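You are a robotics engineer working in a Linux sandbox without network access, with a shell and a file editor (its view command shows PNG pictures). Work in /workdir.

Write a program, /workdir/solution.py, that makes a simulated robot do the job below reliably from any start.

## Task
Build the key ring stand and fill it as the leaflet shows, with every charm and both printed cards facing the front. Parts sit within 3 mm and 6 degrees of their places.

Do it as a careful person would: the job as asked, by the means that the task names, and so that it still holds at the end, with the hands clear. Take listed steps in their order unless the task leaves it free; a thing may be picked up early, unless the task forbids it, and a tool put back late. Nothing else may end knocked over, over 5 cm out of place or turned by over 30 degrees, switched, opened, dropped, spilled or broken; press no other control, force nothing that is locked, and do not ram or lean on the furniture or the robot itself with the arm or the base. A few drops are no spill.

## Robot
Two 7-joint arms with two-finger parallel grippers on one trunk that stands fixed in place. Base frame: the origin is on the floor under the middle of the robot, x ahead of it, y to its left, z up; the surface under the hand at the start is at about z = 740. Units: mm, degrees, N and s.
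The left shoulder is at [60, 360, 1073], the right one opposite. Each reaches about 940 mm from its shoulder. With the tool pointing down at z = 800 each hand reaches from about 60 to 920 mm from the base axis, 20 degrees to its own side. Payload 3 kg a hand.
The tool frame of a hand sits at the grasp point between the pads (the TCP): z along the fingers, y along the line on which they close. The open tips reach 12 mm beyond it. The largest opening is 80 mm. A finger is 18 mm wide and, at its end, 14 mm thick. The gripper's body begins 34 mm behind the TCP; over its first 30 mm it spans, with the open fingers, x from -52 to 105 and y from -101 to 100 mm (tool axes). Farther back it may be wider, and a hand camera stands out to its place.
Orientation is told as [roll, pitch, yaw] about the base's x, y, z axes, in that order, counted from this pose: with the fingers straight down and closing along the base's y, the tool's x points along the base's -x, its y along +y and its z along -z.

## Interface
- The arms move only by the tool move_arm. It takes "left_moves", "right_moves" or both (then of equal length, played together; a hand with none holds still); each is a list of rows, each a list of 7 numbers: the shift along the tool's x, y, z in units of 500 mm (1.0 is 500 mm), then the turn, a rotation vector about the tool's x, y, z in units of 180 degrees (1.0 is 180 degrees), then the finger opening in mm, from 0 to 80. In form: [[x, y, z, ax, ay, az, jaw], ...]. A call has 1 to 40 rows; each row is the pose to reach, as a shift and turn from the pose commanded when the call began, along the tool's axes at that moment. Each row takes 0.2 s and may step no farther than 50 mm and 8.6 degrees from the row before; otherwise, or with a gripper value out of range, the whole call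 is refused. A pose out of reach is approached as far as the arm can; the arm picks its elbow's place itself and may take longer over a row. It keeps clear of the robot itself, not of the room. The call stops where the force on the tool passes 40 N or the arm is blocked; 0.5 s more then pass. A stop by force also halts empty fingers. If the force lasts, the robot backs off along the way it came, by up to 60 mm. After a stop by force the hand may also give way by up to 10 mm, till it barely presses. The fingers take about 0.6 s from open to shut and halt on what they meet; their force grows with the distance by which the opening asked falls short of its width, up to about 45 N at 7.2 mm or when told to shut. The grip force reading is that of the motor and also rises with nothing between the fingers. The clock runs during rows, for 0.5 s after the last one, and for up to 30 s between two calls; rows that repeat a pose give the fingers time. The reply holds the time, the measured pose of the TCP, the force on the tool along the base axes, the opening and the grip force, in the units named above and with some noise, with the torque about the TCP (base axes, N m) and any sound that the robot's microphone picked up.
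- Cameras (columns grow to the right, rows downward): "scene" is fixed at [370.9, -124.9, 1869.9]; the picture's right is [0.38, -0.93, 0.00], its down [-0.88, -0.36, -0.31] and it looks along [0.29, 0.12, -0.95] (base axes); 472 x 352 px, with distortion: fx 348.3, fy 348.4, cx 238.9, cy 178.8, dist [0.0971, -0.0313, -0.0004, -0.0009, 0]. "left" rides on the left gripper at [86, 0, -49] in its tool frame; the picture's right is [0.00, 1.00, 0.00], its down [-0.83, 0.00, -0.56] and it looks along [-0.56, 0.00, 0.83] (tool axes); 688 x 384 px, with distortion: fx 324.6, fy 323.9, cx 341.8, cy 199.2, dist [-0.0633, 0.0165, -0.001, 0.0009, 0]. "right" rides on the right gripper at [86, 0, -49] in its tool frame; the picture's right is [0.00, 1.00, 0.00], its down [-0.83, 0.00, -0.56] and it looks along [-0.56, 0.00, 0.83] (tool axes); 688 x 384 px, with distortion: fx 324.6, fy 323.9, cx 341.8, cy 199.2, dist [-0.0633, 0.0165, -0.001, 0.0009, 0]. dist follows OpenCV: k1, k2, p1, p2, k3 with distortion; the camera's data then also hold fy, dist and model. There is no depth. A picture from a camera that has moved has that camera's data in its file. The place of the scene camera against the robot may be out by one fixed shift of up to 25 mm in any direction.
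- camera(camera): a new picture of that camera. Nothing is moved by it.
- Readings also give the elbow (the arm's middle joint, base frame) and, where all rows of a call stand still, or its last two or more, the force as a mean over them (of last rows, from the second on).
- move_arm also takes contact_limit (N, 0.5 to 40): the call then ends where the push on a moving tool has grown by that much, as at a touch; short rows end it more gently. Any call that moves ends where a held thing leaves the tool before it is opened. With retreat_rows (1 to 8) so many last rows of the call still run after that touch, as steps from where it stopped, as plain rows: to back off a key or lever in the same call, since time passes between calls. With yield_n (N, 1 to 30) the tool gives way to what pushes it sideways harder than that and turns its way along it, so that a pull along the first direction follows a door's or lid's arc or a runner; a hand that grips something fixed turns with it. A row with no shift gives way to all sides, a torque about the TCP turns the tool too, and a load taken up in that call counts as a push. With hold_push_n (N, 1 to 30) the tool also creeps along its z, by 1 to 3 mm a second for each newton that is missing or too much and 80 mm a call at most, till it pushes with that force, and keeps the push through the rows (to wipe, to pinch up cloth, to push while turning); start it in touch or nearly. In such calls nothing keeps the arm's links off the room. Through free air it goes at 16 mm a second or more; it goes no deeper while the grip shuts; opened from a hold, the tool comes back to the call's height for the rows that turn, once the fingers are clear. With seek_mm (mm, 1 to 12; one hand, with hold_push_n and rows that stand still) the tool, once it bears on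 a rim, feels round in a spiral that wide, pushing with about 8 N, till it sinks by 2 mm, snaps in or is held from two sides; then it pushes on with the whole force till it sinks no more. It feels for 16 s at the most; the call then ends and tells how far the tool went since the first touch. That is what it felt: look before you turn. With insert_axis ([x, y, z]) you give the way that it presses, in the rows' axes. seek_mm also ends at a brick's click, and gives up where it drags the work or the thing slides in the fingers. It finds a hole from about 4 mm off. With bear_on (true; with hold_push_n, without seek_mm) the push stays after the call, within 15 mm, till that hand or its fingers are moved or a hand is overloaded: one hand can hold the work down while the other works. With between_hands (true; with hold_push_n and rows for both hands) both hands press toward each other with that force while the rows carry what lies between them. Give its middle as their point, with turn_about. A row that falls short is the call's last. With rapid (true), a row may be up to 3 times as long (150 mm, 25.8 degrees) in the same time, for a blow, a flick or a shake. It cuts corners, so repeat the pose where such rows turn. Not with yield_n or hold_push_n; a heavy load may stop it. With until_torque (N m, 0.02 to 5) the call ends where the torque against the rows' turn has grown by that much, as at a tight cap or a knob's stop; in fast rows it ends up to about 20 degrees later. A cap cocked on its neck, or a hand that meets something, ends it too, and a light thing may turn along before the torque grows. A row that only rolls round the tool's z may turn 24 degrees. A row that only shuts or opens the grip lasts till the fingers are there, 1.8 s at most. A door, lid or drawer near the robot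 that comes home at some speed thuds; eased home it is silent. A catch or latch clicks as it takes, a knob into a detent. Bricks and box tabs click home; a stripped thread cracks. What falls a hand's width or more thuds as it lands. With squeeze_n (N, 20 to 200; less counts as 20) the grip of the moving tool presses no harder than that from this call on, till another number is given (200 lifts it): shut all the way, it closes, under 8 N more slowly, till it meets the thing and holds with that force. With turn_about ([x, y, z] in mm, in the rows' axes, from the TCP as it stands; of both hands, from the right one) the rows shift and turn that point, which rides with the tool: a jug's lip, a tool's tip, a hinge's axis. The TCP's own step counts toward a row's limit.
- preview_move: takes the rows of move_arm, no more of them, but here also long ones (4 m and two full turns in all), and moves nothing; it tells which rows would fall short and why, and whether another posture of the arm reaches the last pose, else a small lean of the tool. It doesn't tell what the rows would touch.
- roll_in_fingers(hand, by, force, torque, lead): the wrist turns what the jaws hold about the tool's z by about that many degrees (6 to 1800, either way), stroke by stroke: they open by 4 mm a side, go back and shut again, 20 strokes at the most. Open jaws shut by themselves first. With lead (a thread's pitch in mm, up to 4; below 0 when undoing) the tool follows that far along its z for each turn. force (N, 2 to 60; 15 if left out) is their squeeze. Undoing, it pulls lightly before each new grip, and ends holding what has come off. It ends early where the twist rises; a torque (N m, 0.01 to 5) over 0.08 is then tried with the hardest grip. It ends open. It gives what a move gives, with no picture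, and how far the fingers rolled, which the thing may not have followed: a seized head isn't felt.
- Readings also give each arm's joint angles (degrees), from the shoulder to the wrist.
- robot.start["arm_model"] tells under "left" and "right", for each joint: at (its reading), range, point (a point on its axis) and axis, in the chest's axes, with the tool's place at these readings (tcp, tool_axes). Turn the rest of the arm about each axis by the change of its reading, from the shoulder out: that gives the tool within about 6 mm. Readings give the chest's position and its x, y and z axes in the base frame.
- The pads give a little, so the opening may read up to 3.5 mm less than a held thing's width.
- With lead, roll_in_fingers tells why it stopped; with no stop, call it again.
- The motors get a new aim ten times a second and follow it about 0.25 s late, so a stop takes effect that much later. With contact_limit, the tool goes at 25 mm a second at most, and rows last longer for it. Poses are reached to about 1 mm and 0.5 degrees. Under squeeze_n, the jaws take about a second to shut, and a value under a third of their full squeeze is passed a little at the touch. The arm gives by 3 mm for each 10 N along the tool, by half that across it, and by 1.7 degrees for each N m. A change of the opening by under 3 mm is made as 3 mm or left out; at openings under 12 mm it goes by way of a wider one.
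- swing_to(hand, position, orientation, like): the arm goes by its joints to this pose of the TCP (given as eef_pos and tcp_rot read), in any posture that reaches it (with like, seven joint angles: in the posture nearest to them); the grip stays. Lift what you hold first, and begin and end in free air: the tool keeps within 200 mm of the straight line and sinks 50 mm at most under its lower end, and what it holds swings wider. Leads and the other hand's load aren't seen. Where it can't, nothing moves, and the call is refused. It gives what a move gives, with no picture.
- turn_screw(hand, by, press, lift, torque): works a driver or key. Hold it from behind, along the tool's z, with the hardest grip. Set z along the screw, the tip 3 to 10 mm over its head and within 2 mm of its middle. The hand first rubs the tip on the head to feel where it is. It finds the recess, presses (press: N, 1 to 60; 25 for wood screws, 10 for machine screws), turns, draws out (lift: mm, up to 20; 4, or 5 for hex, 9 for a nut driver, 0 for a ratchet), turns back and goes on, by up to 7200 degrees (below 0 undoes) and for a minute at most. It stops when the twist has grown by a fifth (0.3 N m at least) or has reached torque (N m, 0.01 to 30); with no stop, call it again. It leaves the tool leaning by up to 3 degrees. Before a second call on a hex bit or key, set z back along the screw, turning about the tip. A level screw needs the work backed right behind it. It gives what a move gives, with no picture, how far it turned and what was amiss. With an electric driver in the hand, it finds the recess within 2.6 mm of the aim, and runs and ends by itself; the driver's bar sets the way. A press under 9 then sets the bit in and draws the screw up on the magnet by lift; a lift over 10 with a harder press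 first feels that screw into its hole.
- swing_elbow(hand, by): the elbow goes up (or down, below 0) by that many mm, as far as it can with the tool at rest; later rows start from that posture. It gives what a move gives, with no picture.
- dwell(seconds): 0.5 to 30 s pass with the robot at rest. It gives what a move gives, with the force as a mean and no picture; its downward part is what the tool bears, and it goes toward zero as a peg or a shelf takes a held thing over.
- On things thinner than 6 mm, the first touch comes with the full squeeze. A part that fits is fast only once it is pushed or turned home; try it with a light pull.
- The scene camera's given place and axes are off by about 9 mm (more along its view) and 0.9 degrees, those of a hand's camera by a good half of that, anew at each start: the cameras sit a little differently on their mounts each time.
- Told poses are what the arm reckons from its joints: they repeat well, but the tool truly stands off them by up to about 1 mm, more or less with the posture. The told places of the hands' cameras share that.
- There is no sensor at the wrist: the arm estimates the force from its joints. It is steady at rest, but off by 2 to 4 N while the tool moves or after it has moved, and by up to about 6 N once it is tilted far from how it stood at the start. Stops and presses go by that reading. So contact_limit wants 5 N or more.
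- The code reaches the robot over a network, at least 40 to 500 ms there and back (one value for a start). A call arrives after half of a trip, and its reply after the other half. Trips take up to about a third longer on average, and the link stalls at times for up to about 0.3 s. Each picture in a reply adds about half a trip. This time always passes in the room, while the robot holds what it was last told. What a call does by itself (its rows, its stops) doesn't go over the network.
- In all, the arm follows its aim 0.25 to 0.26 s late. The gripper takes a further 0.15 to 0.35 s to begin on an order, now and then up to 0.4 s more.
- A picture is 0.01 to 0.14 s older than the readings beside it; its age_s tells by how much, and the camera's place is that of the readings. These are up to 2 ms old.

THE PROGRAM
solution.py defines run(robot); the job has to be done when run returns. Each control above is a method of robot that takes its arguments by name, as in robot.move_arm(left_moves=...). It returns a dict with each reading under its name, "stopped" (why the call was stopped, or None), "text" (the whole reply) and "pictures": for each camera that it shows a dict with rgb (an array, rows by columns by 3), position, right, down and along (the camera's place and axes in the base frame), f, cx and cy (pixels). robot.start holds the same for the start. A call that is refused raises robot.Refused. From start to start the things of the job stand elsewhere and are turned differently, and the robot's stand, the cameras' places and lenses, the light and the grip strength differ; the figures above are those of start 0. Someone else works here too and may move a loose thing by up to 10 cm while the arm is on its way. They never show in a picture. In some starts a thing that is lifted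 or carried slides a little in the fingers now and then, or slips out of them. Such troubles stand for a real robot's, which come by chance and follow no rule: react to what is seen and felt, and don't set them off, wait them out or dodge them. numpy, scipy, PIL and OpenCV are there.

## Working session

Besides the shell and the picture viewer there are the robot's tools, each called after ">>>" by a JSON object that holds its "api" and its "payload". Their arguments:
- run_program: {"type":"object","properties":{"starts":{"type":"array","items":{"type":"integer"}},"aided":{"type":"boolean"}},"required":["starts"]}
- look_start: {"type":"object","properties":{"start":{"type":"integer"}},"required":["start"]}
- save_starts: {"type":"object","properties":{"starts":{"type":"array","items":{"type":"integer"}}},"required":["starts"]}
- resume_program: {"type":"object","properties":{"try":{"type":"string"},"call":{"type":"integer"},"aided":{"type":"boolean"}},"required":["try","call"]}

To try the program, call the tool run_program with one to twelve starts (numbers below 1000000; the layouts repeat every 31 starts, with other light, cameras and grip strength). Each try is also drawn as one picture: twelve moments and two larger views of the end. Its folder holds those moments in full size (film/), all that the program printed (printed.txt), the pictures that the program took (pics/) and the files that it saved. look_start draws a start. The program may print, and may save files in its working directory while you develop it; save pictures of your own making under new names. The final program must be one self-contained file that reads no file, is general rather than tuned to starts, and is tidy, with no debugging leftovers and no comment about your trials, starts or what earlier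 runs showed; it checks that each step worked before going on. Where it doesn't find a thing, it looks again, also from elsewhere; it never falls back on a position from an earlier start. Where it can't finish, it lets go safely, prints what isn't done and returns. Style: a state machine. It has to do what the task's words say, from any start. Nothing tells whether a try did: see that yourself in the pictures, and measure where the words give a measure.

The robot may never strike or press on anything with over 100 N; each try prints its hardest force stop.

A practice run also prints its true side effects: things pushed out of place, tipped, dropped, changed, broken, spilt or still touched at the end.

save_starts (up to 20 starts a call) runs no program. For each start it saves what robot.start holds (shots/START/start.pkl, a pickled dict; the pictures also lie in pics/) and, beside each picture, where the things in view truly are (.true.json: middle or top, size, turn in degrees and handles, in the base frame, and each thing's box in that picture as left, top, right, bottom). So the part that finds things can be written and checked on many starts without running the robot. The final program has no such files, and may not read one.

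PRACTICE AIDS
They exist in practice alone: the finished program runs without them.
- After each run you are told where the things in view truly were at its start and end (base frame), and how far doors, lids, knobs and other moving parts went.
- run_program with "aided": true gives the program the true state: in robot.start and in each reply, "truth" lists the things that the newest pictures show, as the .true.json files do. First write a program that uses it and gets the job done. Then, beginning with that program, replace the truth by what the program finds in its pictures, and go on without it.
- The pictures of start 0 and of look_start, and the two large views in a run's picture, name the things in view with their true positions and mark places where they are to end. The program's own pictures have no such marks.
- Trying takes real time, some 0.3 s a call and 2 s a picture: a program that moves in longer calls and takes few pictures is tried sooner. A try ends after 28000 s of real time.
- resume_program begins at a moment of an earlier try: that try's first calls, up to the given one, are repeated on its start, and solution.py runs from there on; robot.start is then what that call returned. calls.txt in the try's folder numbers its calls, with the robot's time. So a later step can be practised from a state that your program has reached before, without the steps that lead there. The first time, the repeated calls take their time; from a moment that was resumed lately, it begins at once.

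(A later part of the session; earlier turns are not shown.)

```bash
cd /workdir && cat src/e_arms.py src/f_plans.py
```

```text
# ---------------------------------------------------------------------------------------- arms

FAST, CAREFUL, SLOW, CREEP = 45.0, 20.0, 8.0, 2.5     # mm a row
ROW_TURN = 8.0                                        # degrees a row
ARM_SPAN, WRIST_BEHIND, WRIST_ASIDE = 719.0, 207.0, 88.0
WRIST_RANGE = (-200.0, 110.0)


class Trouble(Exception):
    """Something did not go as planned; the state machine decides what comes next."""


class Stopped(Trouble):
    """A move was cut short."""


class Arm:
    """One arm: its readings, the pose it was last told, and what it can reach."""

    def __init__(self, robot, side):
        start = robot.start
        self.robot, self.side, self.sign = robot, side, 1 if side == "left" else -1
        self.shoulder = np.add(start["chest position"], start["arm_model"][side]["point"][1])
        self.read(start)
        self.aim, self.jaw = self.pose, float(np.clip(self.gap, 0, 80))
        self.mount = inv(self.pose) @ told_pose(start["pictures"][side])
        self.grasp = Part("grasp", None, np.eye(4), self)     # carries the held part as it slides
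        self.rest = tool(440, 380 * self.sign, 1060)

    def read(self, reply):
        self.pose = tool(*reply[f"{self.side}_eef_pos"], *reply[f"{self.side}_tcp_rot"])
        self.gap = reply[f"{self.side}_finger_gap"]
        self.force = np.array(reply[f"{self.side}_wrist_force"])

    def look(self):
        """Lets the arm come to rest and takes a picture."""
        self.read(self.robot.dwell(seconds=0.5))
        return Picture(self.robot.camera(camera=self.side)["pictures"][self.side], self)

    def stretch_left(self, target):
        """By how many mm the arm could still stretch at this pose."""
        axis = target[:3, 2]
        away = target[:3, 3] - WRIST_BEHIND * axis - self.shoulder
        return ARM_SPAN - np.linalg.norm(away - WRIST_ASIDE * unit(away - (away @ axis) * axis))

    def wrist_angle(self, target):
        """About what the last joint reads at this pose, with the elbow up."""
        forearm = unit(target[:3, 3] - WRIST_BEHIND * target[:3, 2] - self.shoulder) - [0, 0, 0.55]
        x, y, _ = forearm @ target[:3, :3]
        return wrapped(45 - self.sign * np.degrees(np.arctan2(y, -x))) - 45

    def margin(self, target):
        """The stretch that is left, or a negative number where the wrist would be at its stop."""
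        angle = self.wrist_angle(target)
        return self.stretch_left(target) if WRIST_RANGE[0] < angle < WRIST_RANGE[1] else -100.0

    def within_reach(self, target):
        """The pose itself, or one drawn toward the shoulder as far as is needed."""
        inward = unit((self.shoulder - target[:3, 3]) * [1, 1, 0])
        while self.stretch_left(target) < 4 and (self.shoulder - target[:3, 3]) @ inward > 300:
            target = pose(*(3 * inward)) @ target
        return target

    def _coordinates(self, target):
        """Place, lean and twist of a pose, with the twist counted the way that the wrist can turn."""
        hinge = np.cross([0, 0, -1], target[:3, 2])
        lean = unit(hinge) * np.degrees(np.arctan2(np.linalg.norm(hinge), -target[2, 2]))
        twist = heading(from_vector(np.r_[0, 0, 0, -lean]) @ target @ DOWNWARD)
        dx, dy, _ = target[:3, 3] - self.shoulder
        rough = np.degrees(np.arctan2(dy, dx)) + self.sign * self.wrist_angle(target)
        return np.r_[target[:3, 3], lean[:2], rough + wrapped(twist - rough)]

    def between(self, start, end, step):
        """Poses from start (not included) to end, a step apart, and half that at either end."""
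        first, last = self._coordinates(start), self._coordinates(end)
        change = last - first
        turn = np.linalg.norm(change[3:5]) + abs(change[5])
        count = int(np.ceil(max(np.linalg.norm(change[:3]) / step, turn / ROW_TURN, 1e-3)))
        shares = np.r_[(np.arange(count) + 0.5) / count, 1] if count > 1 else [1]
        return [from_vector(np.r_[c[:5], 0]) @ tool(yaw=c[5]) for c in first + np.outer(shares, change)]

    def path(self, *legs):
        """The rows' poses for legs of (goal, step)."""
        poses = [self.aim]
        for goal, step in legs:
            poses += self.between(poses[-1], goal, step)
        return poses[1:]

    def move(self, *legs, jaw=None):
        self.jaw = self.jaw if jaw is None else jaw
        drive({self: self.path(*legs) or [self.aim]})


def drive(paths):
    """Plays the arms' paths together, and raises Stopped where they are not followed to the end."""
    robot, length = next(iter(paths)).robot, max(map(len, paths.values()))
    for first in range(0, length, 40):
        moves = {}
        for arm, path in paths.items():
            targets = [path[min(k, len(path) - 1)] for k in range(first, min(first + 40, length))]
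            steps = [to_vector(inv(arm.aim) @ target) / np.repeat([500, 180], 3) for target in targets]
            moves[f"{arm.side}_moves"] = [[*map(float, step), float(arm.jaw)] for step in steps]
            arm.aim = targets[-1]
        reply = robot.move_arm(**moves)
        reason = reply["stopped"] or ("out of reach" if "out of reach" in reply["text"] else None)
        for arm in paths:
            arm.read(reply)
            if reason:
                arm.aim = arm.pose
        if reason:
            raise Stopped(reason)


# ------------------------------------------------------------------------------------ planning

CARD_LEAN = 3.3                # key rings tip forward in their slots under the weight of the charm
HOVER = 10.0                   # height over the rim of a seat from which it is looked at
STAND_AT = np.array([660.0, 0.0])


@dataclass
class Seat:
    """A place in the stand: the name of the part that belongs there, and what it sits on."""
    label: str
    wants: str
    local: np.ndarray
    host: "Seat" = None
    depth: float = SEAT_DEPTH
    drop: float = 0.0          # the last stretch, where the hand has no room and the part slides down alone
    by_way_of: "Seat" = None   # where the part can be set down to be gripped anew
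    part: Part = None

    @property
    def pose(self):
        return self.host.part.pose @ self.local


def leaflet(base):
    """The seats in the leaflet's order, as stages within which the order is free.

    The hand needs the room over the rows behind the one that it fills, and the sign leaves the inner
    back slots open from the side only; the outer slots of the middle row serve to change the grip.
    """
    floor = Seat("base", "base", None, part=base)
    sides = [Seat(f"{name} side", "side", pose(0, y), floor) for name, y in (("right", -85), ("left", 85))]
    post = Seat("post", "post", pose(82, 0), floor)
    rails = [Seat(f"rail {row + 1}", "rail", pose(x, 0, top + 24), floor, depth=9) for row, (x, top) in enumerate(STEPS)]
    cards = [Seat("sign", "sign", pose(z=176), post), Seat("price card", "price card", pose(-88, 0), floor, drop=5)]
    rings = {(row, colour): Seat(f"{colour} key ring in row {row + 1}", colour, pose(0, y), rails[row])
             for row in range(3) for colour, y in COLUMNS.items()}
    order = [(0, colour) for colour in COLUMNS]
    for inner, outer in (("red", "white"), ("blue", "yellow")):
        for key in ((1, inner), (2, inner), (2, outer)):
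            rings[key].by_way_of = rings[1, outer]
        order += [(1, inner), (2, inner), (2, outer), (1, outer)]
    return [[*sides, post], *([seat] for seat in (*rails, *cards, *(rings[key] for key in order)))]


@dataclass
class Handling:
    """How a kind of part is held: its thickness, the opening to take it with, and grips with their costs."""
    thickness: float
    opening: float
    grips: list
    turns: tuple = (0,)        # turns about z that leave it the same


def edge_grips(offsets, z):
    """Grips from above across a part's x, at these distances from its middle, the camera either way."""
    return [(tool(0, way * offset, z, yaw=yaw), cost + (0.3 if way * yaw > 0 else 0))
            for offset, cost in offsets for way in ((1, -1) if offset else (1,)) for yaw in (-90, 90)]


def leaning_grips(*variants):
    """Grips across a part's x with the wrist toward either end of it and the camera on top."""
    return [(tool(0, way * offset, z, pitch=lean, yaw=way * 90), cost)
            for offset, z, lean, cost in variants for way in (1, -1)]


HANDLING = {
    SIDE: Handling(9, 24, [(tool(-2, 0, 40, pitch=-lean) @ pose(yaw=turn), abs(lean) / 10 + turn / 180)
                           for lean in (0, 10, 20, 30, -10) for turn in (0, 180)]),
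    POST: Handling(16, 30, [(tool(0, -25, 168, pitch=lean, yaw=90), abs(lean) / 10) for lean in (0, -10, -20, -30, 10)],
                   turns=(0, 180)),
    RAIL: Handling(26, 38, [(grip, cost + extra) for z, extra in ((-6, 0), (1, 2))
                            for grip, cost in edge_grips([(0, 0), (30, 0.5), (55, 1), (80, 1.5), (104, 2)], z)],
                   turns=(0, 180)),
    SIGN: Handling(2, 14, edge_grips([(0, 0), (20, 0.5), (40, 1)], 42)
                   + leaning_grips((20, 40, 15, 1.5), (40, 40, 30, 2.5))),
    PRICE_CARD: Handling(2, 14, edge_grips([(0, 0), (15, 1)], 30) + leaning_grips((15, 28, 15, 1.5), (18, 26, 30, 2.5))),
    KEY_RING: Handling(2, 14, edge_grips([(0, 0), (11, 0.5)], 54) + leaning_grips((27, 39, 70, 2))),
}


@dataclass
class Plan:
    """One errand: an arm takes a part by a grip, then sets it in a seat or drags its carrier along."""
    arm: Arm
    part: Part
    grip: np.ndarray
    turn: float = 0.0
    seat: Seat = None
    drag: list = None

    @property
    def handling(self):
        return HANDLING[self.part.shape]

    @property
    def taking(self):
        return self.part.upright @ pose(yaw=self.turn) @ self.grip


def backed_off(target, by):
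    return target @ pose(z=-by)


def obstacles(parts, *without):
    floor = np.eye(4), [box((545, 1100), 700, (700, BOARD_Z)), box((500, 545), 700, (700, BOARD_Z - 9))]
    return Solids([floor] + [(part.pose, part.shape.bulk) for part in parts
                             if not any(part.rides_on(other) for other in without)])


def room(solids, targets, gap, load=()):
    """The clearance of the hand, and of the (pose in the hand, boxes) of its load, at each pose."""
    bodies = [(np.eye(4), hand_boxes(gap)), *load]
    hands = Solids([(target @ local, boxes) for target in targets for local, boxes in bodies])
    return hands.clearances(solids).reshape(len(targets), -1).min(1)


def merit(clearance, margin, cost):
    """How good a plan is; minus infinity where it cannot be done."""
    if clearance < 1.5 or margin < 3:
        return -np.inf
    return min(clearance, 6) + min(margin, 18) / 4 - cost


def plan_transfer(arms, parts, offered, seats):
    """The best way to bring one of the offered parts into one of the seats, or None."""
    best, best_merit = None, -np.inf
    for part in offered:
        handling, solids = HANDLING[part.shape], obstacles(parts, part)
        for arm, seat, turn, (grip, cost) in itertools.product(arms, seats, handling.turns, handling.grips):
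            plan = Plan(arm, part, grip, turn, seat)
            taking, seated = plan.taking, raised(seat.pose @ grip, seat.drop)
            opened = [taking, backed_off(taking, 15), backed_off(taking, 30), seated, backed_off(seated, 15)]
            closed = [raised(taking, SEAT_DEPTH + HOVER), raised(seated, seat.depth + HOVER)]
            margin = min(arm.margin(target) for target in opened + closed)
            cost += np.linalg.norm(taking[:2, 3] - arm.shoulder[:2]) / 1000
            if merit(np.inf, margin, cost) > best_merit:
                clearance = min(*room(solids, opened, handling.opening), *room(solids, closed, handling.thickness))
                if merit(clearance, margin, cost) > best_merit:
                    best, best_merit = plan, merit(clearance, margin, cost)
    return best


def plan_drag(arms, parts, handles, ways):
    """The grip on one of the handles with which their carrier gets farthest along one of the ways."""
    best, best_merit = None, -np.inf
    for part, way in itertools.product(handles, ways):
        handling, carrier = HANDLING[part.shape], part.root
        standing, passed = obstacles(parts, part), obstacles(parts, carrier)
        for arm, (grip, cost) in itertools.product(arms, handling.grips):
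            taking = part.upright @ grip
            targets = [place @ inv(carrier.pose) @ taking for place in way]
            able = np.array([arm.margin(target) for target in targets]) > 5
            able &= np.abs(np.diff([arm.wrist_angle(target) for target in [taking, *targets]])) < 90
            count = np.cumprod(able).sum()
            if count and arm.margin(taking) > 5:
                count = np.cumprod(room(passed, targets[:count], handling.opening) > 5).sum()
                value = merit(room(standing, [taking], handling.opening)[0], arm.margin(backed_off(taking, 30)), cost)
                value -= len(way) - count + 10 * (count < len(way))
                if count and value > best_merit:
                    best, best_merit = Plan(arm, part, grip, drag=way[:count]), value
    return best


def level_way(*stations):
    """Level poses a short step apart through stations of (x, y, yaw)."""
    way = []
    for start, end in itertools.pairwise(np.array(stations, float)):
        count = int(np.ceil(max(np.linalg.norm(end[:2] - start[:2]) / 10, abs(end[2] - start[2]) / 4)))
        way += [pose(x, y, DECK_Z, yaw=yaw) for x, y, yaw in np.linspace(start, end, count + 1)[1:]]
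    return way


def crowding(base, parts, places, wanted):
    """For each place of the base, how badly it falls short of the wanted distance from other things."""
    others = Solids([(part.pose, part.shape.bulk) for part in parts if not part.rides_on(base)])
    return np.maximum(wanted - Solids([(place, BASE.boxes) for place in places]).clearances(others), 0) ** 2


def building_site(base, parts):
    """A free spot for the base, facing the robot, where both arms reach all of it."""
    spots = np.array(list(itertools.product(STAND_AT[0] + np.arange(0, 90, 5.0), np.arange(-110, 40, 5.0))))
    places = [pose(x, y, DECK_Z) for x, y in spots]
    cost = crowding(base, parts, places, 22) / 3 + np.linalg.norm((spots - STAND_AT) * [1.5, 1], axis=1)
    return spots[cost.argmin()]


def ways_to_site(base, parts, site):
    """The clearest way there: slide to a spot, turn on it, slide on; either way round if that is close."""
    start, yaw = base.pose[:2, 3], heading(base.pose)
    spots = [start, site, *itertools.product(np.arange(670, 800, 20.0), np.arange(-110, 50, 8.0))]
    options = []
    for first in [yaw] + ([yaw - 360 * np.sign(yaw)] if abs(yaw) > 150 else []):
        turns = [pose(z=DECK_Z, yaw=angle) for angle in np.linspace(first, 0, 16)]
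        turning = crowding(base, parts, [pose(*spot) @ turn for spot in spots for turn in turns], 10)
        detours = [np.linalg.norm(spot - start) + np.linalg.norm(spot - site) for spot in np.array(spots)]
        promising = np.argsort(turning.reshape(len(spots), -1).sum(1) + detours)[:8]
        ways = [level_way((*start, first), (*spots[k], first), (*spots[k], 0), (*site, 0)) for k in promising]
        options.append(min(ways, key=lambda way: crowding(base, parts, way, 10).sum() + 5 * len(way)))
    return options


def plan_route(arm, parts, goal, gap):
    """Legs that take the hand and its load to the goal over everything, no higher than need be."""
    held = [part for part in parts if part.rides_on(arm)]
    load = [(inv(arm.pose) @ part.pose, part.shape.bulk) for part in held]
    solids, start = obstacles(parts, arm), arm.aim
    ends = room(solids, [start, goal], gap, load)
    best, best_slack = None, -np.inf
    for rise in (None, 0, 20, 40, 65, 90, 120, 150, 185, 220, 260):
        corners = [] if rise is None else [
            arm.within_reach(raised(end, max(start[2, 3], goal[2, 3]) + rise - end[2, 3])) for end in (start, goal)]
        samples = [target for a, b in itertools.pairwise([start, *corners, goal]) for target in arm.between(a, b, 12)]
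        gone = np.array([[np.linalg.norm((target - end)[:3, 3]) for end in (start, goal)] for target in samples])
        needed = np.minimum((ends - 1.5 + 0.2 * np.maximum(gone - 20, 0)).min(1), 20)
        slack = (room(solids, samples, gap, load) - needed).min()
        if slack > best_slack + 0.5 or slack >= 0:
            best, best_slack = corners, slack
        if slack >= 0:
            break
    corners = [corner for corner in best if min(np.linalg.norm(corner - end) for end in (start, goal)) > 0.5]
    return [(corner, FAST) for corner in corners] + [(goal, FAST)]
```

```bash
cd /workdir && cat src/g_job.py mk.py dev_tail.py rp.py replay.py
```

```text
# --------------------------------------------------------------------------- the state machine

LOOSE = [3, 3, 0.7, 0.15, 0.15, 1.0]             # doubts: mm along and degrees about x, y, z
ON_AN_EDGE = [2, 3, 1, 0.5, 2, 1]
IN_SEAT = [0.8, 0.8, 0.5, 0.3, 0.5, 0.3]
IN_FINGERS = [1.2, 0.5, 1.0, 0.3, 1.0, 0.3]
CAMERA = [4, 4, 8, 0.5, 0.5, 0.5]
WELL_SEEN = 0.55                                 # share of a part's edges that a good fit meets
FEELING_ROUND = ((0, 0), (0.9, 0), (-0.9, 0), (0, 1.3), (0, -1.3), (1.8, 0), (-1.8, 0))
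MOST_SETBACKS = 6


class State(Enum):
    SURVEY = "survey"
    CHOOSE = "choose"
    TAKE = "take"
    DRAG = "drag"
    SET_IN = "set_in"
    CHECK = "check"
    SEARCH = "search"
    INSPECT = "inspect"
    FINISH = "finish"


def angle_between(first, second):
    return np.linalg.norm(to_vector(inv(first) @ second)[3:])


def tilt(matrix):
    return np.degrees(np.arccos(np.clip(matrix[2, 2], -1, 1)))


def resting_height(part):
    return BOARD_Z - min(low[2] for low, _ in part.shape.bulk)


def distance_between(first, second):
    return np.linalg.norm((first - second)[:3, 3])


class Job:
    """Each state is a method that does one step and names the next state."""

    def __init__(self, robot):
        self.arms = self.left, self.right = Arm(robot, "left"), Arm(robot, "right")
        self.parts, self.stages, self.seats = [], [], []
        self.rack_drawn = False
        self.base = self.rack = self.site = self.plan = self.missing = None
        self.setbacks = 0

    def run(self):
        state = State.SURVEY
        while state is not None:
            try:
                state = getattr(self, state.value)()
            except Trouble as trouble:
                state = self.after_trouble(state, trouble)

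    def after_trouble(self, state, trouble):
        print(f"{state.value}: {trouble}")
        return State.FINISH if state is not State.FINISH else None

    # ---- getting about

    def travel(self, arm, goal, jaw=None):
        """Brings the arm to the goal, with the other one out of its way."""
        for other in self.arms:
            if other is not arm and distance_between(other.aim, other.rest) > 20:
                other.move(*plan_route(other, self.parts, other.rest, other.gap))
        holding = self.held_by(arm) is not None
        arm.move(*plan_route(arm, self.parts, goal, arm.gap if holding else max(arm.gap, jaw or 0)), jaw=jaw)

    def held_by(self, arm):
        return next((part for part in self.parts if part.carrier is arm.grasp), None)

    def family(self, part):
        return [other for other in self.parts if other.rides_on(part)]

    # ---- measuring

    def add(self, *arguments, **named):
        self.parts.append(Part(*arguments, **named))
        return self.parts[-1]

    def measure(self, picture, root):
        """Fits a loose thing and what stands on it anew; tells whether it is still about where it was."""
        before = root.local
        if root.shape is RAIL and tilt(before) > 4:
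            doubt = ON_AN_EDGE
        else:
            doubt, root.local = LOOSE, pose(*before[:2, 3], resting_height(root), yaw=heading(before))
        fit([picture], self.parts, {root: doubt})
        if support([picture], self.parts, self.family(root)) >= WELL_SEEN:
            return True
        root.local, self.missing = before, root
        return False

    def fitted_pose(self, picture, part, doubt):
        """Where one picture shows a part that has some play in its seat, and how well."""
        nominal = part.local
        fit([picture], self.parts, {part: doubt})
        result = part.pose, support([picture], self.parts, [part])
        part.local = nominal
        return result

    def locate(self, pictures, part, region):
        """Searches the region for a loose thing; tells whether it was found."""
        taken = [other.pose for other in self.parts if other.shape is part.shape and other is not part]
        before = part.local
        for guess in candidates(pictures, PATTERNS[part.shape], region, 3 + len(taken)):
            if any((np.abs((inv(other) @ guess)[:2, 3]) < (20, 200)).all() for other in taken):
                continue
            if settle(pictures, self.parts, part, guess) >= WELL_SEEN + 0.1:
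                return True
        part.local = before
        return False

    # ---- states

    def survey(self):
        """Looks over the table, calibrates both cameras on the kit, and finds every part."""
        pictures = {arm: [] for arm in self.arms}
        for x, aside, z, yaw in ((540, 270, 1040, 0), (690, 175, 1010, 50), (690, 175, 1010, -20),
                                 (690, 175, 1010, -90), (690, 175, 1010, -160)):
            paths = {}
            for arm in self.arms:
                goal, arm.jaw = tool(x, aside * arm.sign - 25, z, yaw=yaw * arm.sign), 14
                paths[arm] = arm.path((goal, FAST)) + [goal]
            drive(paths)
            for arm in self.arms:
                pictures[arm].append(arm.look())
        self.parts = []
        self.base = self.add("base", BASE, np.eye(4))
        guess = candidates(sum(pictures.values(), []), PATTERNS[BASE], TABLE, 1)[0]
        for arm in self.arms:
            self.base.local = guess
            fit(pictures[arm], self.parts, {self.base: [4, 4, 0.3, 0.05, 0.05, 1.5]}, CAMERA)
        if settle(pictures[self.right], self.parts, self.base, self.base.local) < WELL_SEEN + 0.1:
            raise Trouble("the base is not to be seen")
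        self.find_kit(pictures)
        for arm in self.arms:
            roots = {part: LOOSE for part in self.parts if part.carrier is None and part.shape is not RAIL}
            fit(pictures[arm], self.parts, roots, CAMERA, search=False)
        self.tell_colours(pictures[self.left])
        self.stages = leaflet(self.base)
        self.seats = sum(self.stages, [])
        return State.CHOOSE

    def find_kit(self, pictures):
        holder = self.add("parts holder", HOLDER, np.eye(4))
        for y in (90, 20):
            self.add("side", SIDE, pose(0, y), holder)
        self.add("post", POST, pose(0, -60, yaw=90), holder)
        self.rack = self.add("card rack", RACK, np.eye(4))
        self.add("sign", SIGN, pose(RACK_ROWS[3], 50), self.rack)
        self.add("price card", PRICE_CARD, pose(RACK_ROWS[3], -85), self.rack)
        for x, y in itertools.product(RACK_ROWS[:3], RACK_COLUMNS):
            self.add("key ring", KEY_RING, pose(x, y), self.rack, lean=CARD_LEAN)
        rails = [self.add("rail", RAIL, np.eye(4)) for _ in STEPS]
        for part in (holder, self.rack, *rails):
            order = self.arms if part is self.rack else self.arms[::-1]
            if not any(self.locate(pictures[arm], part, TABLE) for arm in order):
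                raise Trouble(f"the {part.name} is not to be seen")

    def tell_colours(self, pictures):
        """Names each key ring after the colour of its card; there are three of each."""
        rings = [part for part in self.parts if part.shape is KEY_RING]
        colours = [face_colour(pictures, self.parts, ring) for ring in rings]
        if any(colour is None for colour in colours):
            raise Trouble("not every key ring is to be seen")
        names = [name for name in CARD_COLOURS for _ in STEPS]
        misfit = np.linalg.norm(np.array(colours)[:, None] - [CARD_COLOURS[name] for name in names], axis=2)
        for ring, index in zip(rings, linear_sum_assignment(misfit ** 2)[1]):
            ring.name = names[index]

    def due(self):
        """The empty seats of the first stage that has any."""
        empty = ([seat for seat in stage if seat.part is None] for stage in self.stages)
        return next(filter(None, empty), [])

    def choose(self):
        """Picks the next errand."""
        due = self.due()
        if not due:
            return State.INSPECT
        self.plan = self.plan_for_base()
        for name in dict.fromkeys(seat.wants for seat in due):
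            self.plan = self.plan or self.plan_for([seat for seat in due if seat.wants == name])
        self.plan = self.plan or self.plan_for_rack(due[0])
        if self.plan is None:
            raise Trouble(f"no way to put in the {due[0].label}")
        return State.TAKE

    def plan_for_base(self):
        """With one side in it for a handle, the base is turned to face the robot and drawn near."""
        handles = [seat.part for seat in self.seats if seat.part is not None]
        if len(handles) != 1:
            return None
        if self.site is None:
            self.site = building_site(self.base, self.parts)
        if abs(heading(self.base.pose)) < 2.5 and np.linalg.norm(self.base.pose[:2, 3] - self.site) < 6:
            return None
        return plan_drag(self.arms, self.parts, handles, ways_to_site(self.base, self.parts, self.site))

    def offered_for(self, seat):
        """The parts that could go into a seat; one that waits in the stand for a new grip comes first."""
        seated = [other.part for other in self.seats]
        offered = [part for part in self.parts if part.name == seat.wants and part not in seated]
        return [part for part in offered if part.root is self.base] or offered

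    def plan_for(self, seats):
        offered, halfway = self.offered_for(seats[0]), seats[0].by_way_of
        plan = plan_transfer(self.arms, self.parts, offered, seats)
        if plan is None and halfway is not None and offered[0].root is not self.base:
            plan = plan_transfer(self.arms, self.parts, offered, [halfway])
        return plan

    def plan_for_rack(self, seat):
        """A rack with a card that is out of reach is drawn a little nearer by a card in its middle."""
        if self.rack_drawn or self.offered_for(seat)[0].root is not self.rack:
            return None
        self.rack_drawn = True
        x, y = self.rack.pose[:2, 3]
        yaw = heading(self.rack.pose)
        cards = sorted(self.family(self.rack)[1:], key=lambda card: abs(card.local[1, 3]) + card.local[0, 3] / 10)
        return plan_drag(self.arms, self.parts, cards[:2], [level_way((x, y, yaw), (x - 35, y, yaw))])

    def take(self):
        """Looks at the part from close by, grips it and, unless it is a handle, lifts it out."""
        plan = self.plan
        arm, part, handling = plan.arm, plan.part, plan.handling
        planned = plan.taking
        self.travel(arm, backed_off(planned, 30), jaw=handling.opening)
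        picture = arm.look()
        if not self.measure(picture, part.root):
            return State.SEARCH
        if distance_between(plan.taking, planned) > 5 or angle_between(plan.taking, planned) > 3:
            return State.CHOOSE
        target = plan.taking
        if part.carrier is not None:
            firm = part.carrier if part.shape not in (SIDE, POST) else part
            target = self.fitted_pose(picture, firm, IN_SEAT)[0] @ inv(firm.pose) @ target
        arm.move((backed_off(target, 20), CAREFUL), (target, SLOW))
        arm.move(jaw=0)
        if not -2.0 < arm.gap - handling.thickness < 0.7 or arm.gap < 0.5:
            arm.move(jaw=handling.opening)
            arm.move((backed_off(target, 30), CAREFUL))
            raise Trouble(f"the fingers did not close on the {part.name}")
        if plan.drag:
            return State.DRAG
        local = inv(plan.grip)
        local[[0, 2], 3] += (inv(arm.pose) @ target)[[0, 2], 3]
        arm.grasp.local = np.eye(4)
        part.put(local, arm.grasp)
        arm.move((raised(target, SEAT_DEPTH + HOVER), SLOW))
        return State.SET_IN

    def drag(self):
        """Slides a carrier over the board by the part that stands in it."""
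        arm, carrier = self.plan.arm, self.plan.part.root
        hold = inv(carrier.pose) @ arm.aim
        drive({arm: [place @ hold for place in self.plan.drag]})
        carrier.local = self.plan.drag[-1]
        self.let_go(arm)
        return State.CHOOSE if self.measure(arm.look(), carrier) else State.SEARCH

    def let_go(self, arm):
        arm.move(jaw=self.plan.handling.opening)
        arm.move((backed_off(arm.aim, 30), CAREFUL))

    def set_in(self):
        """Carries the held part over its seat, measures both, feels the part in and lets it go."""
        arm, part, seat = self.plan.arm, self.plan.part, self.plan.seat
        self.travel(arm, raised(seat.pose @ inv(arm.grasp.local @ part.local), seat.depth + HOVER))
        picture = arm.look()
        before = seat.pose
        if not self.measure(picture, self.base):
            return State.SEARCH
        if distance_between(seat.pose, before) > 5:
            return State.SET_IN
        host, target = seat.host.part, seat.pose
        if host is not self.base:
            target = self.fitted_pose(picture, host, IN_SEAT)[0] @ seat.local
        fit([picture], self.parts, {arm.grasp: IN_FINGERS})
        held = arm.grasp.local @ part.local
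        if not any(self.feel_in(arm, target @ pose(x, y) @ inv(held), seat) for x, y in FEELING_ROUND):
            raise Trouble(f"the {seat.label} does not go in")
        part.put(seat.local, host, CARD_LEAN if part.shape is KEY_RING else 0)
        self.let_go(arm)
        return State.CHECK

    def feel_in(self, arm, goal, seat):
        """Lowers the part a little past the rim; if the hand gets there, the part is pushed home."""
        arm.move((raised(goal, seat.depth + 2.5), SLOW))
        aim = pose(*np.clip((goal - arm.pose)[:2, 3], -1, 1) * 0.7) @ goal
        arm.move((raised(aim, seat.depth + 2), CREEP), (raised(aim, seat.depth - 5), CREEP))
        if arm.pose[2, 3] - goal[2, 3] > seat.depth - 2.3:
            arm.move((raised(aim, seat.depth + 3), SLOW))
            return False
        for push in (2.5, 6, 12) if not seat.drop else (-seat.drop,):
            arm.move((raised(aim, -push), CREEP))
            if arm.pose[2, 3] - goal[2, 3] < seat.drop + 2:
                arm.move((raised(arm.aim, arm.pose[2, 3] - arm.aim[2, 3] - 0.3), SLOW))
                return True
        arm.move((raised(aim, seat.depth + 3), SLOW))
        return False

    def check(self):
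        """Makes sure from a picture that the part sits in its seat."""
        arm, part, seat = self.plan.arm, self.plan.part, self.plan.seat
        picture = arm.look()
        self.measure(picture, self.base)
        found, quality = self.fitted_pose(picture, part, [1.5, 1.5, 2, 1.5, 2, 0.7])
        if any(seat is due for due in self.due()):
            seat.part = part
            print(f"{seat.label} is in")
        return State.CHOOSE

    def search(self):
        """Looks for a thing that is no longer where it was, first near that place, then all over."""
        part, arm = self.missing, self.plan.arm
        x, y = part.pose[:2, 3]
        pictures = []
        for back, aside, yaw in ((50, 0, 0), (0, 60, -90), (120, 120, -45), (120, -120, 0)):
            self.travel(arm, arm.within_reach(tool(x - back, y + aside * arm.sign, 1030, yaw=yaw * arm.sign)))
            pictures.append(arm.look())
            near = np.clip([[x - 130, y - 130], [x + 130, y + 130]], *TABLE)
            if self.locate(pictures, part, near if len(pictures) < 4 else TABLE):
                print(f"the {part.name} was found again")
                return State.SET_IN if self.held_by(arm) else State.CHOOSE
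        raise Trouble(f"the {part.name} is not to be found")

    def inspect(self):
        self.travel(self.left, self.base.pose @ tool(-170, 0, 230, pitch=-25))
        self.left.look()
        return State.FINISH

    def finish(self):
        for arm in self.arms:
            arm.move(*plan_route(arm, self.parts, arm.rest, arm.gap))
        undone = [seat.label for seat in self.seats if seat.part is None]
        print("not done: " + ", ".join(undone) if undone or not self.seats else "the stand is built and filled")


def run(robot):
    Job(robot).run()
"""mk.py [final] | [stop N] [resume RUNDIR CALL] [hook FILE]"""
import sys,glob,pickle,base64
src=''.join(open(f).read() for f in sorted(glob.glob('/workdir/src/[a-y]_*.py')))
a=sys.argv[1:]
if 'final' not in a:
    cfg=''
    if 'stop' in a: cfg+=f"_STOP_AFTER = {a[a.index('stop')+1]}\n"
    if 'hook' in a: cfg+=open(a[a.index('hook')+1]).read()+'\n'
    if 'resume' in a:
        d,c=a[a.index('resume')+1:][:2];L=pickle.load(open(d+'/log.pkl','rb'))
        print('snapshots at',list(L['snaps']))
        st=dict(L['log'][0][2]);st['pictures']={k:{kk:vv for kk,vv in v.items() if kk!='rgb'} for k,v in st['pictures'].items()}
        cfg+='_RESUME = %r\n'%base64.b64encode(pickle.dumps(dict(start=st,snap=L['snaps'][int(c)],call=int(c)))).decode()
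    src+=open('/workdir/dev_tail.py').read().replace('#CONFIG\n',cfg)
open('/workdir/solution.py','w').write(src)


# ================= development wrapper =================
import pickle as _pickle, base64 as _b64, time as _time, traceback as _tb
np.set_printoptions(precision=2, suppress=True, linewidth=200)
_SHAPES = {k: v for k, v in globals().items() if isinstance(v, Shape)}
class _Logged:
    def __init__(s, robot, start):
        s.robot, s.start, s.log, s.t, s.last = robot, start, [('start', None, start)], 0, 'left'
        s.Refused = robot.Refused
    def err(s, a, r):
        arm = getattr(s.job, a); T = tool(*r[a + '_eef_pos'], *r[a + '_tcp_rot'])
        return np.r_[(T - arm.aim)[:3, 3], to_vector(T @ inv(arm.aim))[3:]].round(1)
    def __getattr__(s, name):
        def call(**k):
            r = getattr(s.robot, name)(**k); s.log.append((name, k, r)); s.t = r.get('time', s.t)
            if name != 'camera':
                side = [a for a in ('left', 'right') if a + '_moves' in k] or [k.get('hand', 'left')]
                if name == 'dwell': side = [s.last]
                s.last = side[-1]
                a = side[0]; rows = k.get(a + '_moves', [])
                snd = [l for l in r['text'].split('\n') if 'sound' in l.lower() or 'reach' in l.lower()]
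                print(f"    #{len(s.log)-1+_OFFSET} {s.t:.0f}s {name[:4]} {''.join(x[0] for x in side)} n{len(rows)}", np.array(r[a + '_eef_pos']), 'e', s.err(a, r), 'F', np.array(r[a + '_wrist_force']).round(1),
                      'gap', r[a + '_finger_gap'], r[a + '_grasp_force'], r['stopped'] or '', *snd)
            else:
                print(f"    #{len(s.log)-1+_OFFSET} cam {k['camera']}")
            return r
        return call
def _snapshot(job):
    def ref(c):
        if c is None: return None
        for a in job.arms:
            if c is a.grasp: return a.side
        return job.parts.index(c)
    simple = {k: v for k, v in vars(job).items() if isinstance(v, (int, float, bool, str, np.ndarray, type(None)))}
    return dict(parts=[(p.name, [k for k, v in _SHAPES.items() if v is p.shape][0], p.local, ref(p.carrier), p.lean) for p in job.parts],
                seats=[ref(s.part) for s in job.seats], simple=simple,
                arms=[{k: v for k, v in vars(a).items() if isinstance(v, (int, float, np.ndarray))} for a in job.arms])
def _restore(job, snap):
    job.parts = [Part(n, _SHAPES[s], np.eye(4)) for n, s, *_ in snap['parts']]
    for p, (n, s, local, c, lean) in zip(job.parts, snap['parts']):
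        p.local, p.lean, p.carrier = local, lean, None if c is None else job.parts[c]
    vars(job).update(snap['simple'])
    job.base = job.parts[0]; job.rack = [p for p in job.parts if p.shape is RACK][0]
    job.stages = leaflet(job.base); job.seats = sum(job.stages, [])
    for s, k in zip(job.seats, snap['seats']): s.part = None if k is None else job.parts[k]
    for a, d in zip(job.arms, snap['arms']): vars(a).update(d)
_fit, _support = fit, support
def fit(pictures, parts, doubts, *a, **k):
    before = {p: p.pose for p in doubts}
    r = _fit(pictures, parts, doubts, *a, **k)
    if _VERBOSE[0]:
        for p in doubts: print('      fit', p.name, to_vector(inv(before[p]) @ p.pose))
    return r
def support(pictures, parts, wanted, *a, **k):
    r = _support(pictures, parts, wanted, *a, **k)
    if _VERBOSE[0]: print('      support', wanted[0].name, np.round(r, 2))
    return r
_VERBOSE = [False]; _OFFSET = 0; _RESUME = None; _STOP_AFTER = None; _HOOK = None
#CONFIG
def run(robot):
    global _OFFSET
    snaps = {}
    res = _pickle.loads(_b64.b64decode(_RESUME)) if _RESUME else None
    R = _Logged(robot, res['start'] if res else robot.start)
    job = R.job = Job(R)
    if res:
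        _restore(job, res['snap']); _OFFSET = res['call']
    count = [0]
    for st in State:
        def wrap(name, f):
            def g():
                if name == 'survey' and res and not snaps:
                    return State.CHOOSE
                _VERBOSE[0] = name != 'survey'
                if name == 'choose':
                    try: snaps[len(R.log) - 1 + _OFFSET] = _snapshot(job)
                    except Exception as e: print('no snapshot', e)
                    count[0] += 1
                    if _STOP_AFTER and count[0] > _STOP_AFTER: return None
                print(f"  [{name}]")
                r = f()
                if name == 'choose' and r is State.TAKE:
                    p = job.plan
                    print(f"PLAN @{len(R.log)-1+_OFFSET}", p.arm.side, p.part.name, '->', p.seat.label if p.seat else 'drag',
                          np.round([*p.grip[:3, 3], *Rotation.from_matrix((p.grip @ DOWNWARD)[:3, :3]).as_euler('xyz', degrees=True)[1:]]))
                return r
            return g
        setattr(job, st.value, wrap(st.value, getattr(job, st.value)))
    if _HOOK: _HOOK(job, R)
    try:
        job.run()
    except Exception:
        print(_tb.format_exc())
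    finally:
        if getattr(robot, 'replay', False) is not True:
            _pickle.dump(dict(log=R.log, snaps=snaps, offset=_OFFSET, resumed=res), open('log.pkl', 'wb'))
        print('END', R.t)
    return job
# offline replay of a logged run with the current sources
from devlib import *
def load(d): return pickle.load(open(d+'/log.pkl','rb'))
exec(open('/workdir/dev_tail.py').read().split('_fit, _support = fit')[0].replace("globals().items()","list(globals().items())"))
class Dummy:
    def __init__(s,start): s.start=start
def job_at(L,call):
    job=Job(Dummy(L['log'][0][2]));_restore(job,L['snaps'][call]);return job
def reply(L,call): return L['log'][call-L['offset']][2]
def picture(L,job,call):
    side=L['log'][call-L['offset']][1]['camera'];arm=job.left if side=='left' else job.right
    for c in range(call,L['offset'],-1):
        if L['log'][c-L['offset']][0]!='camera': arm.read(reply(L,c));break
    return Picture(reply(L,call)['pictures'][side],arm)
"""replay.py RUNDIR [grep]: feeds the logged replies to the current sources"""
import sys,glob,pickle,base64
src=''.join(open(f).read() for f in sorted(glob.glob('/workdir/src/[a-y]_*.py')))
L=pickle.load(open(sys.argv[1]+'/log.pkl','rb'))
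cfg='_RESUME=%r\n'%base64.b64encode(pickle.dumps(L['resumed'])).decode() if L['resumed'] else ''
exec(compile(src+open('/workdir/dev_tail.py').read().replace('#CONFIG\n',cfg),'sol','exec'))
class Rep:
    replay=True;Refused=KeyError
    def __init__(s): s.start=L['log'][0][2];s.i=0
    def __getattr__(s,name):
        def f(**k):
            while True:
                s.i+=1
                if s.i>=len(L['log']): raise SystemExit
                n,a,r=L['log'][s.i]
                if n==name: return r
                if name=='camera' or n!='camera': continue
                s.i-=1
                return next(r for n,a,r in L['log'][s.i::-1] if n!='camera')
        return f
job=run(Rep())
```

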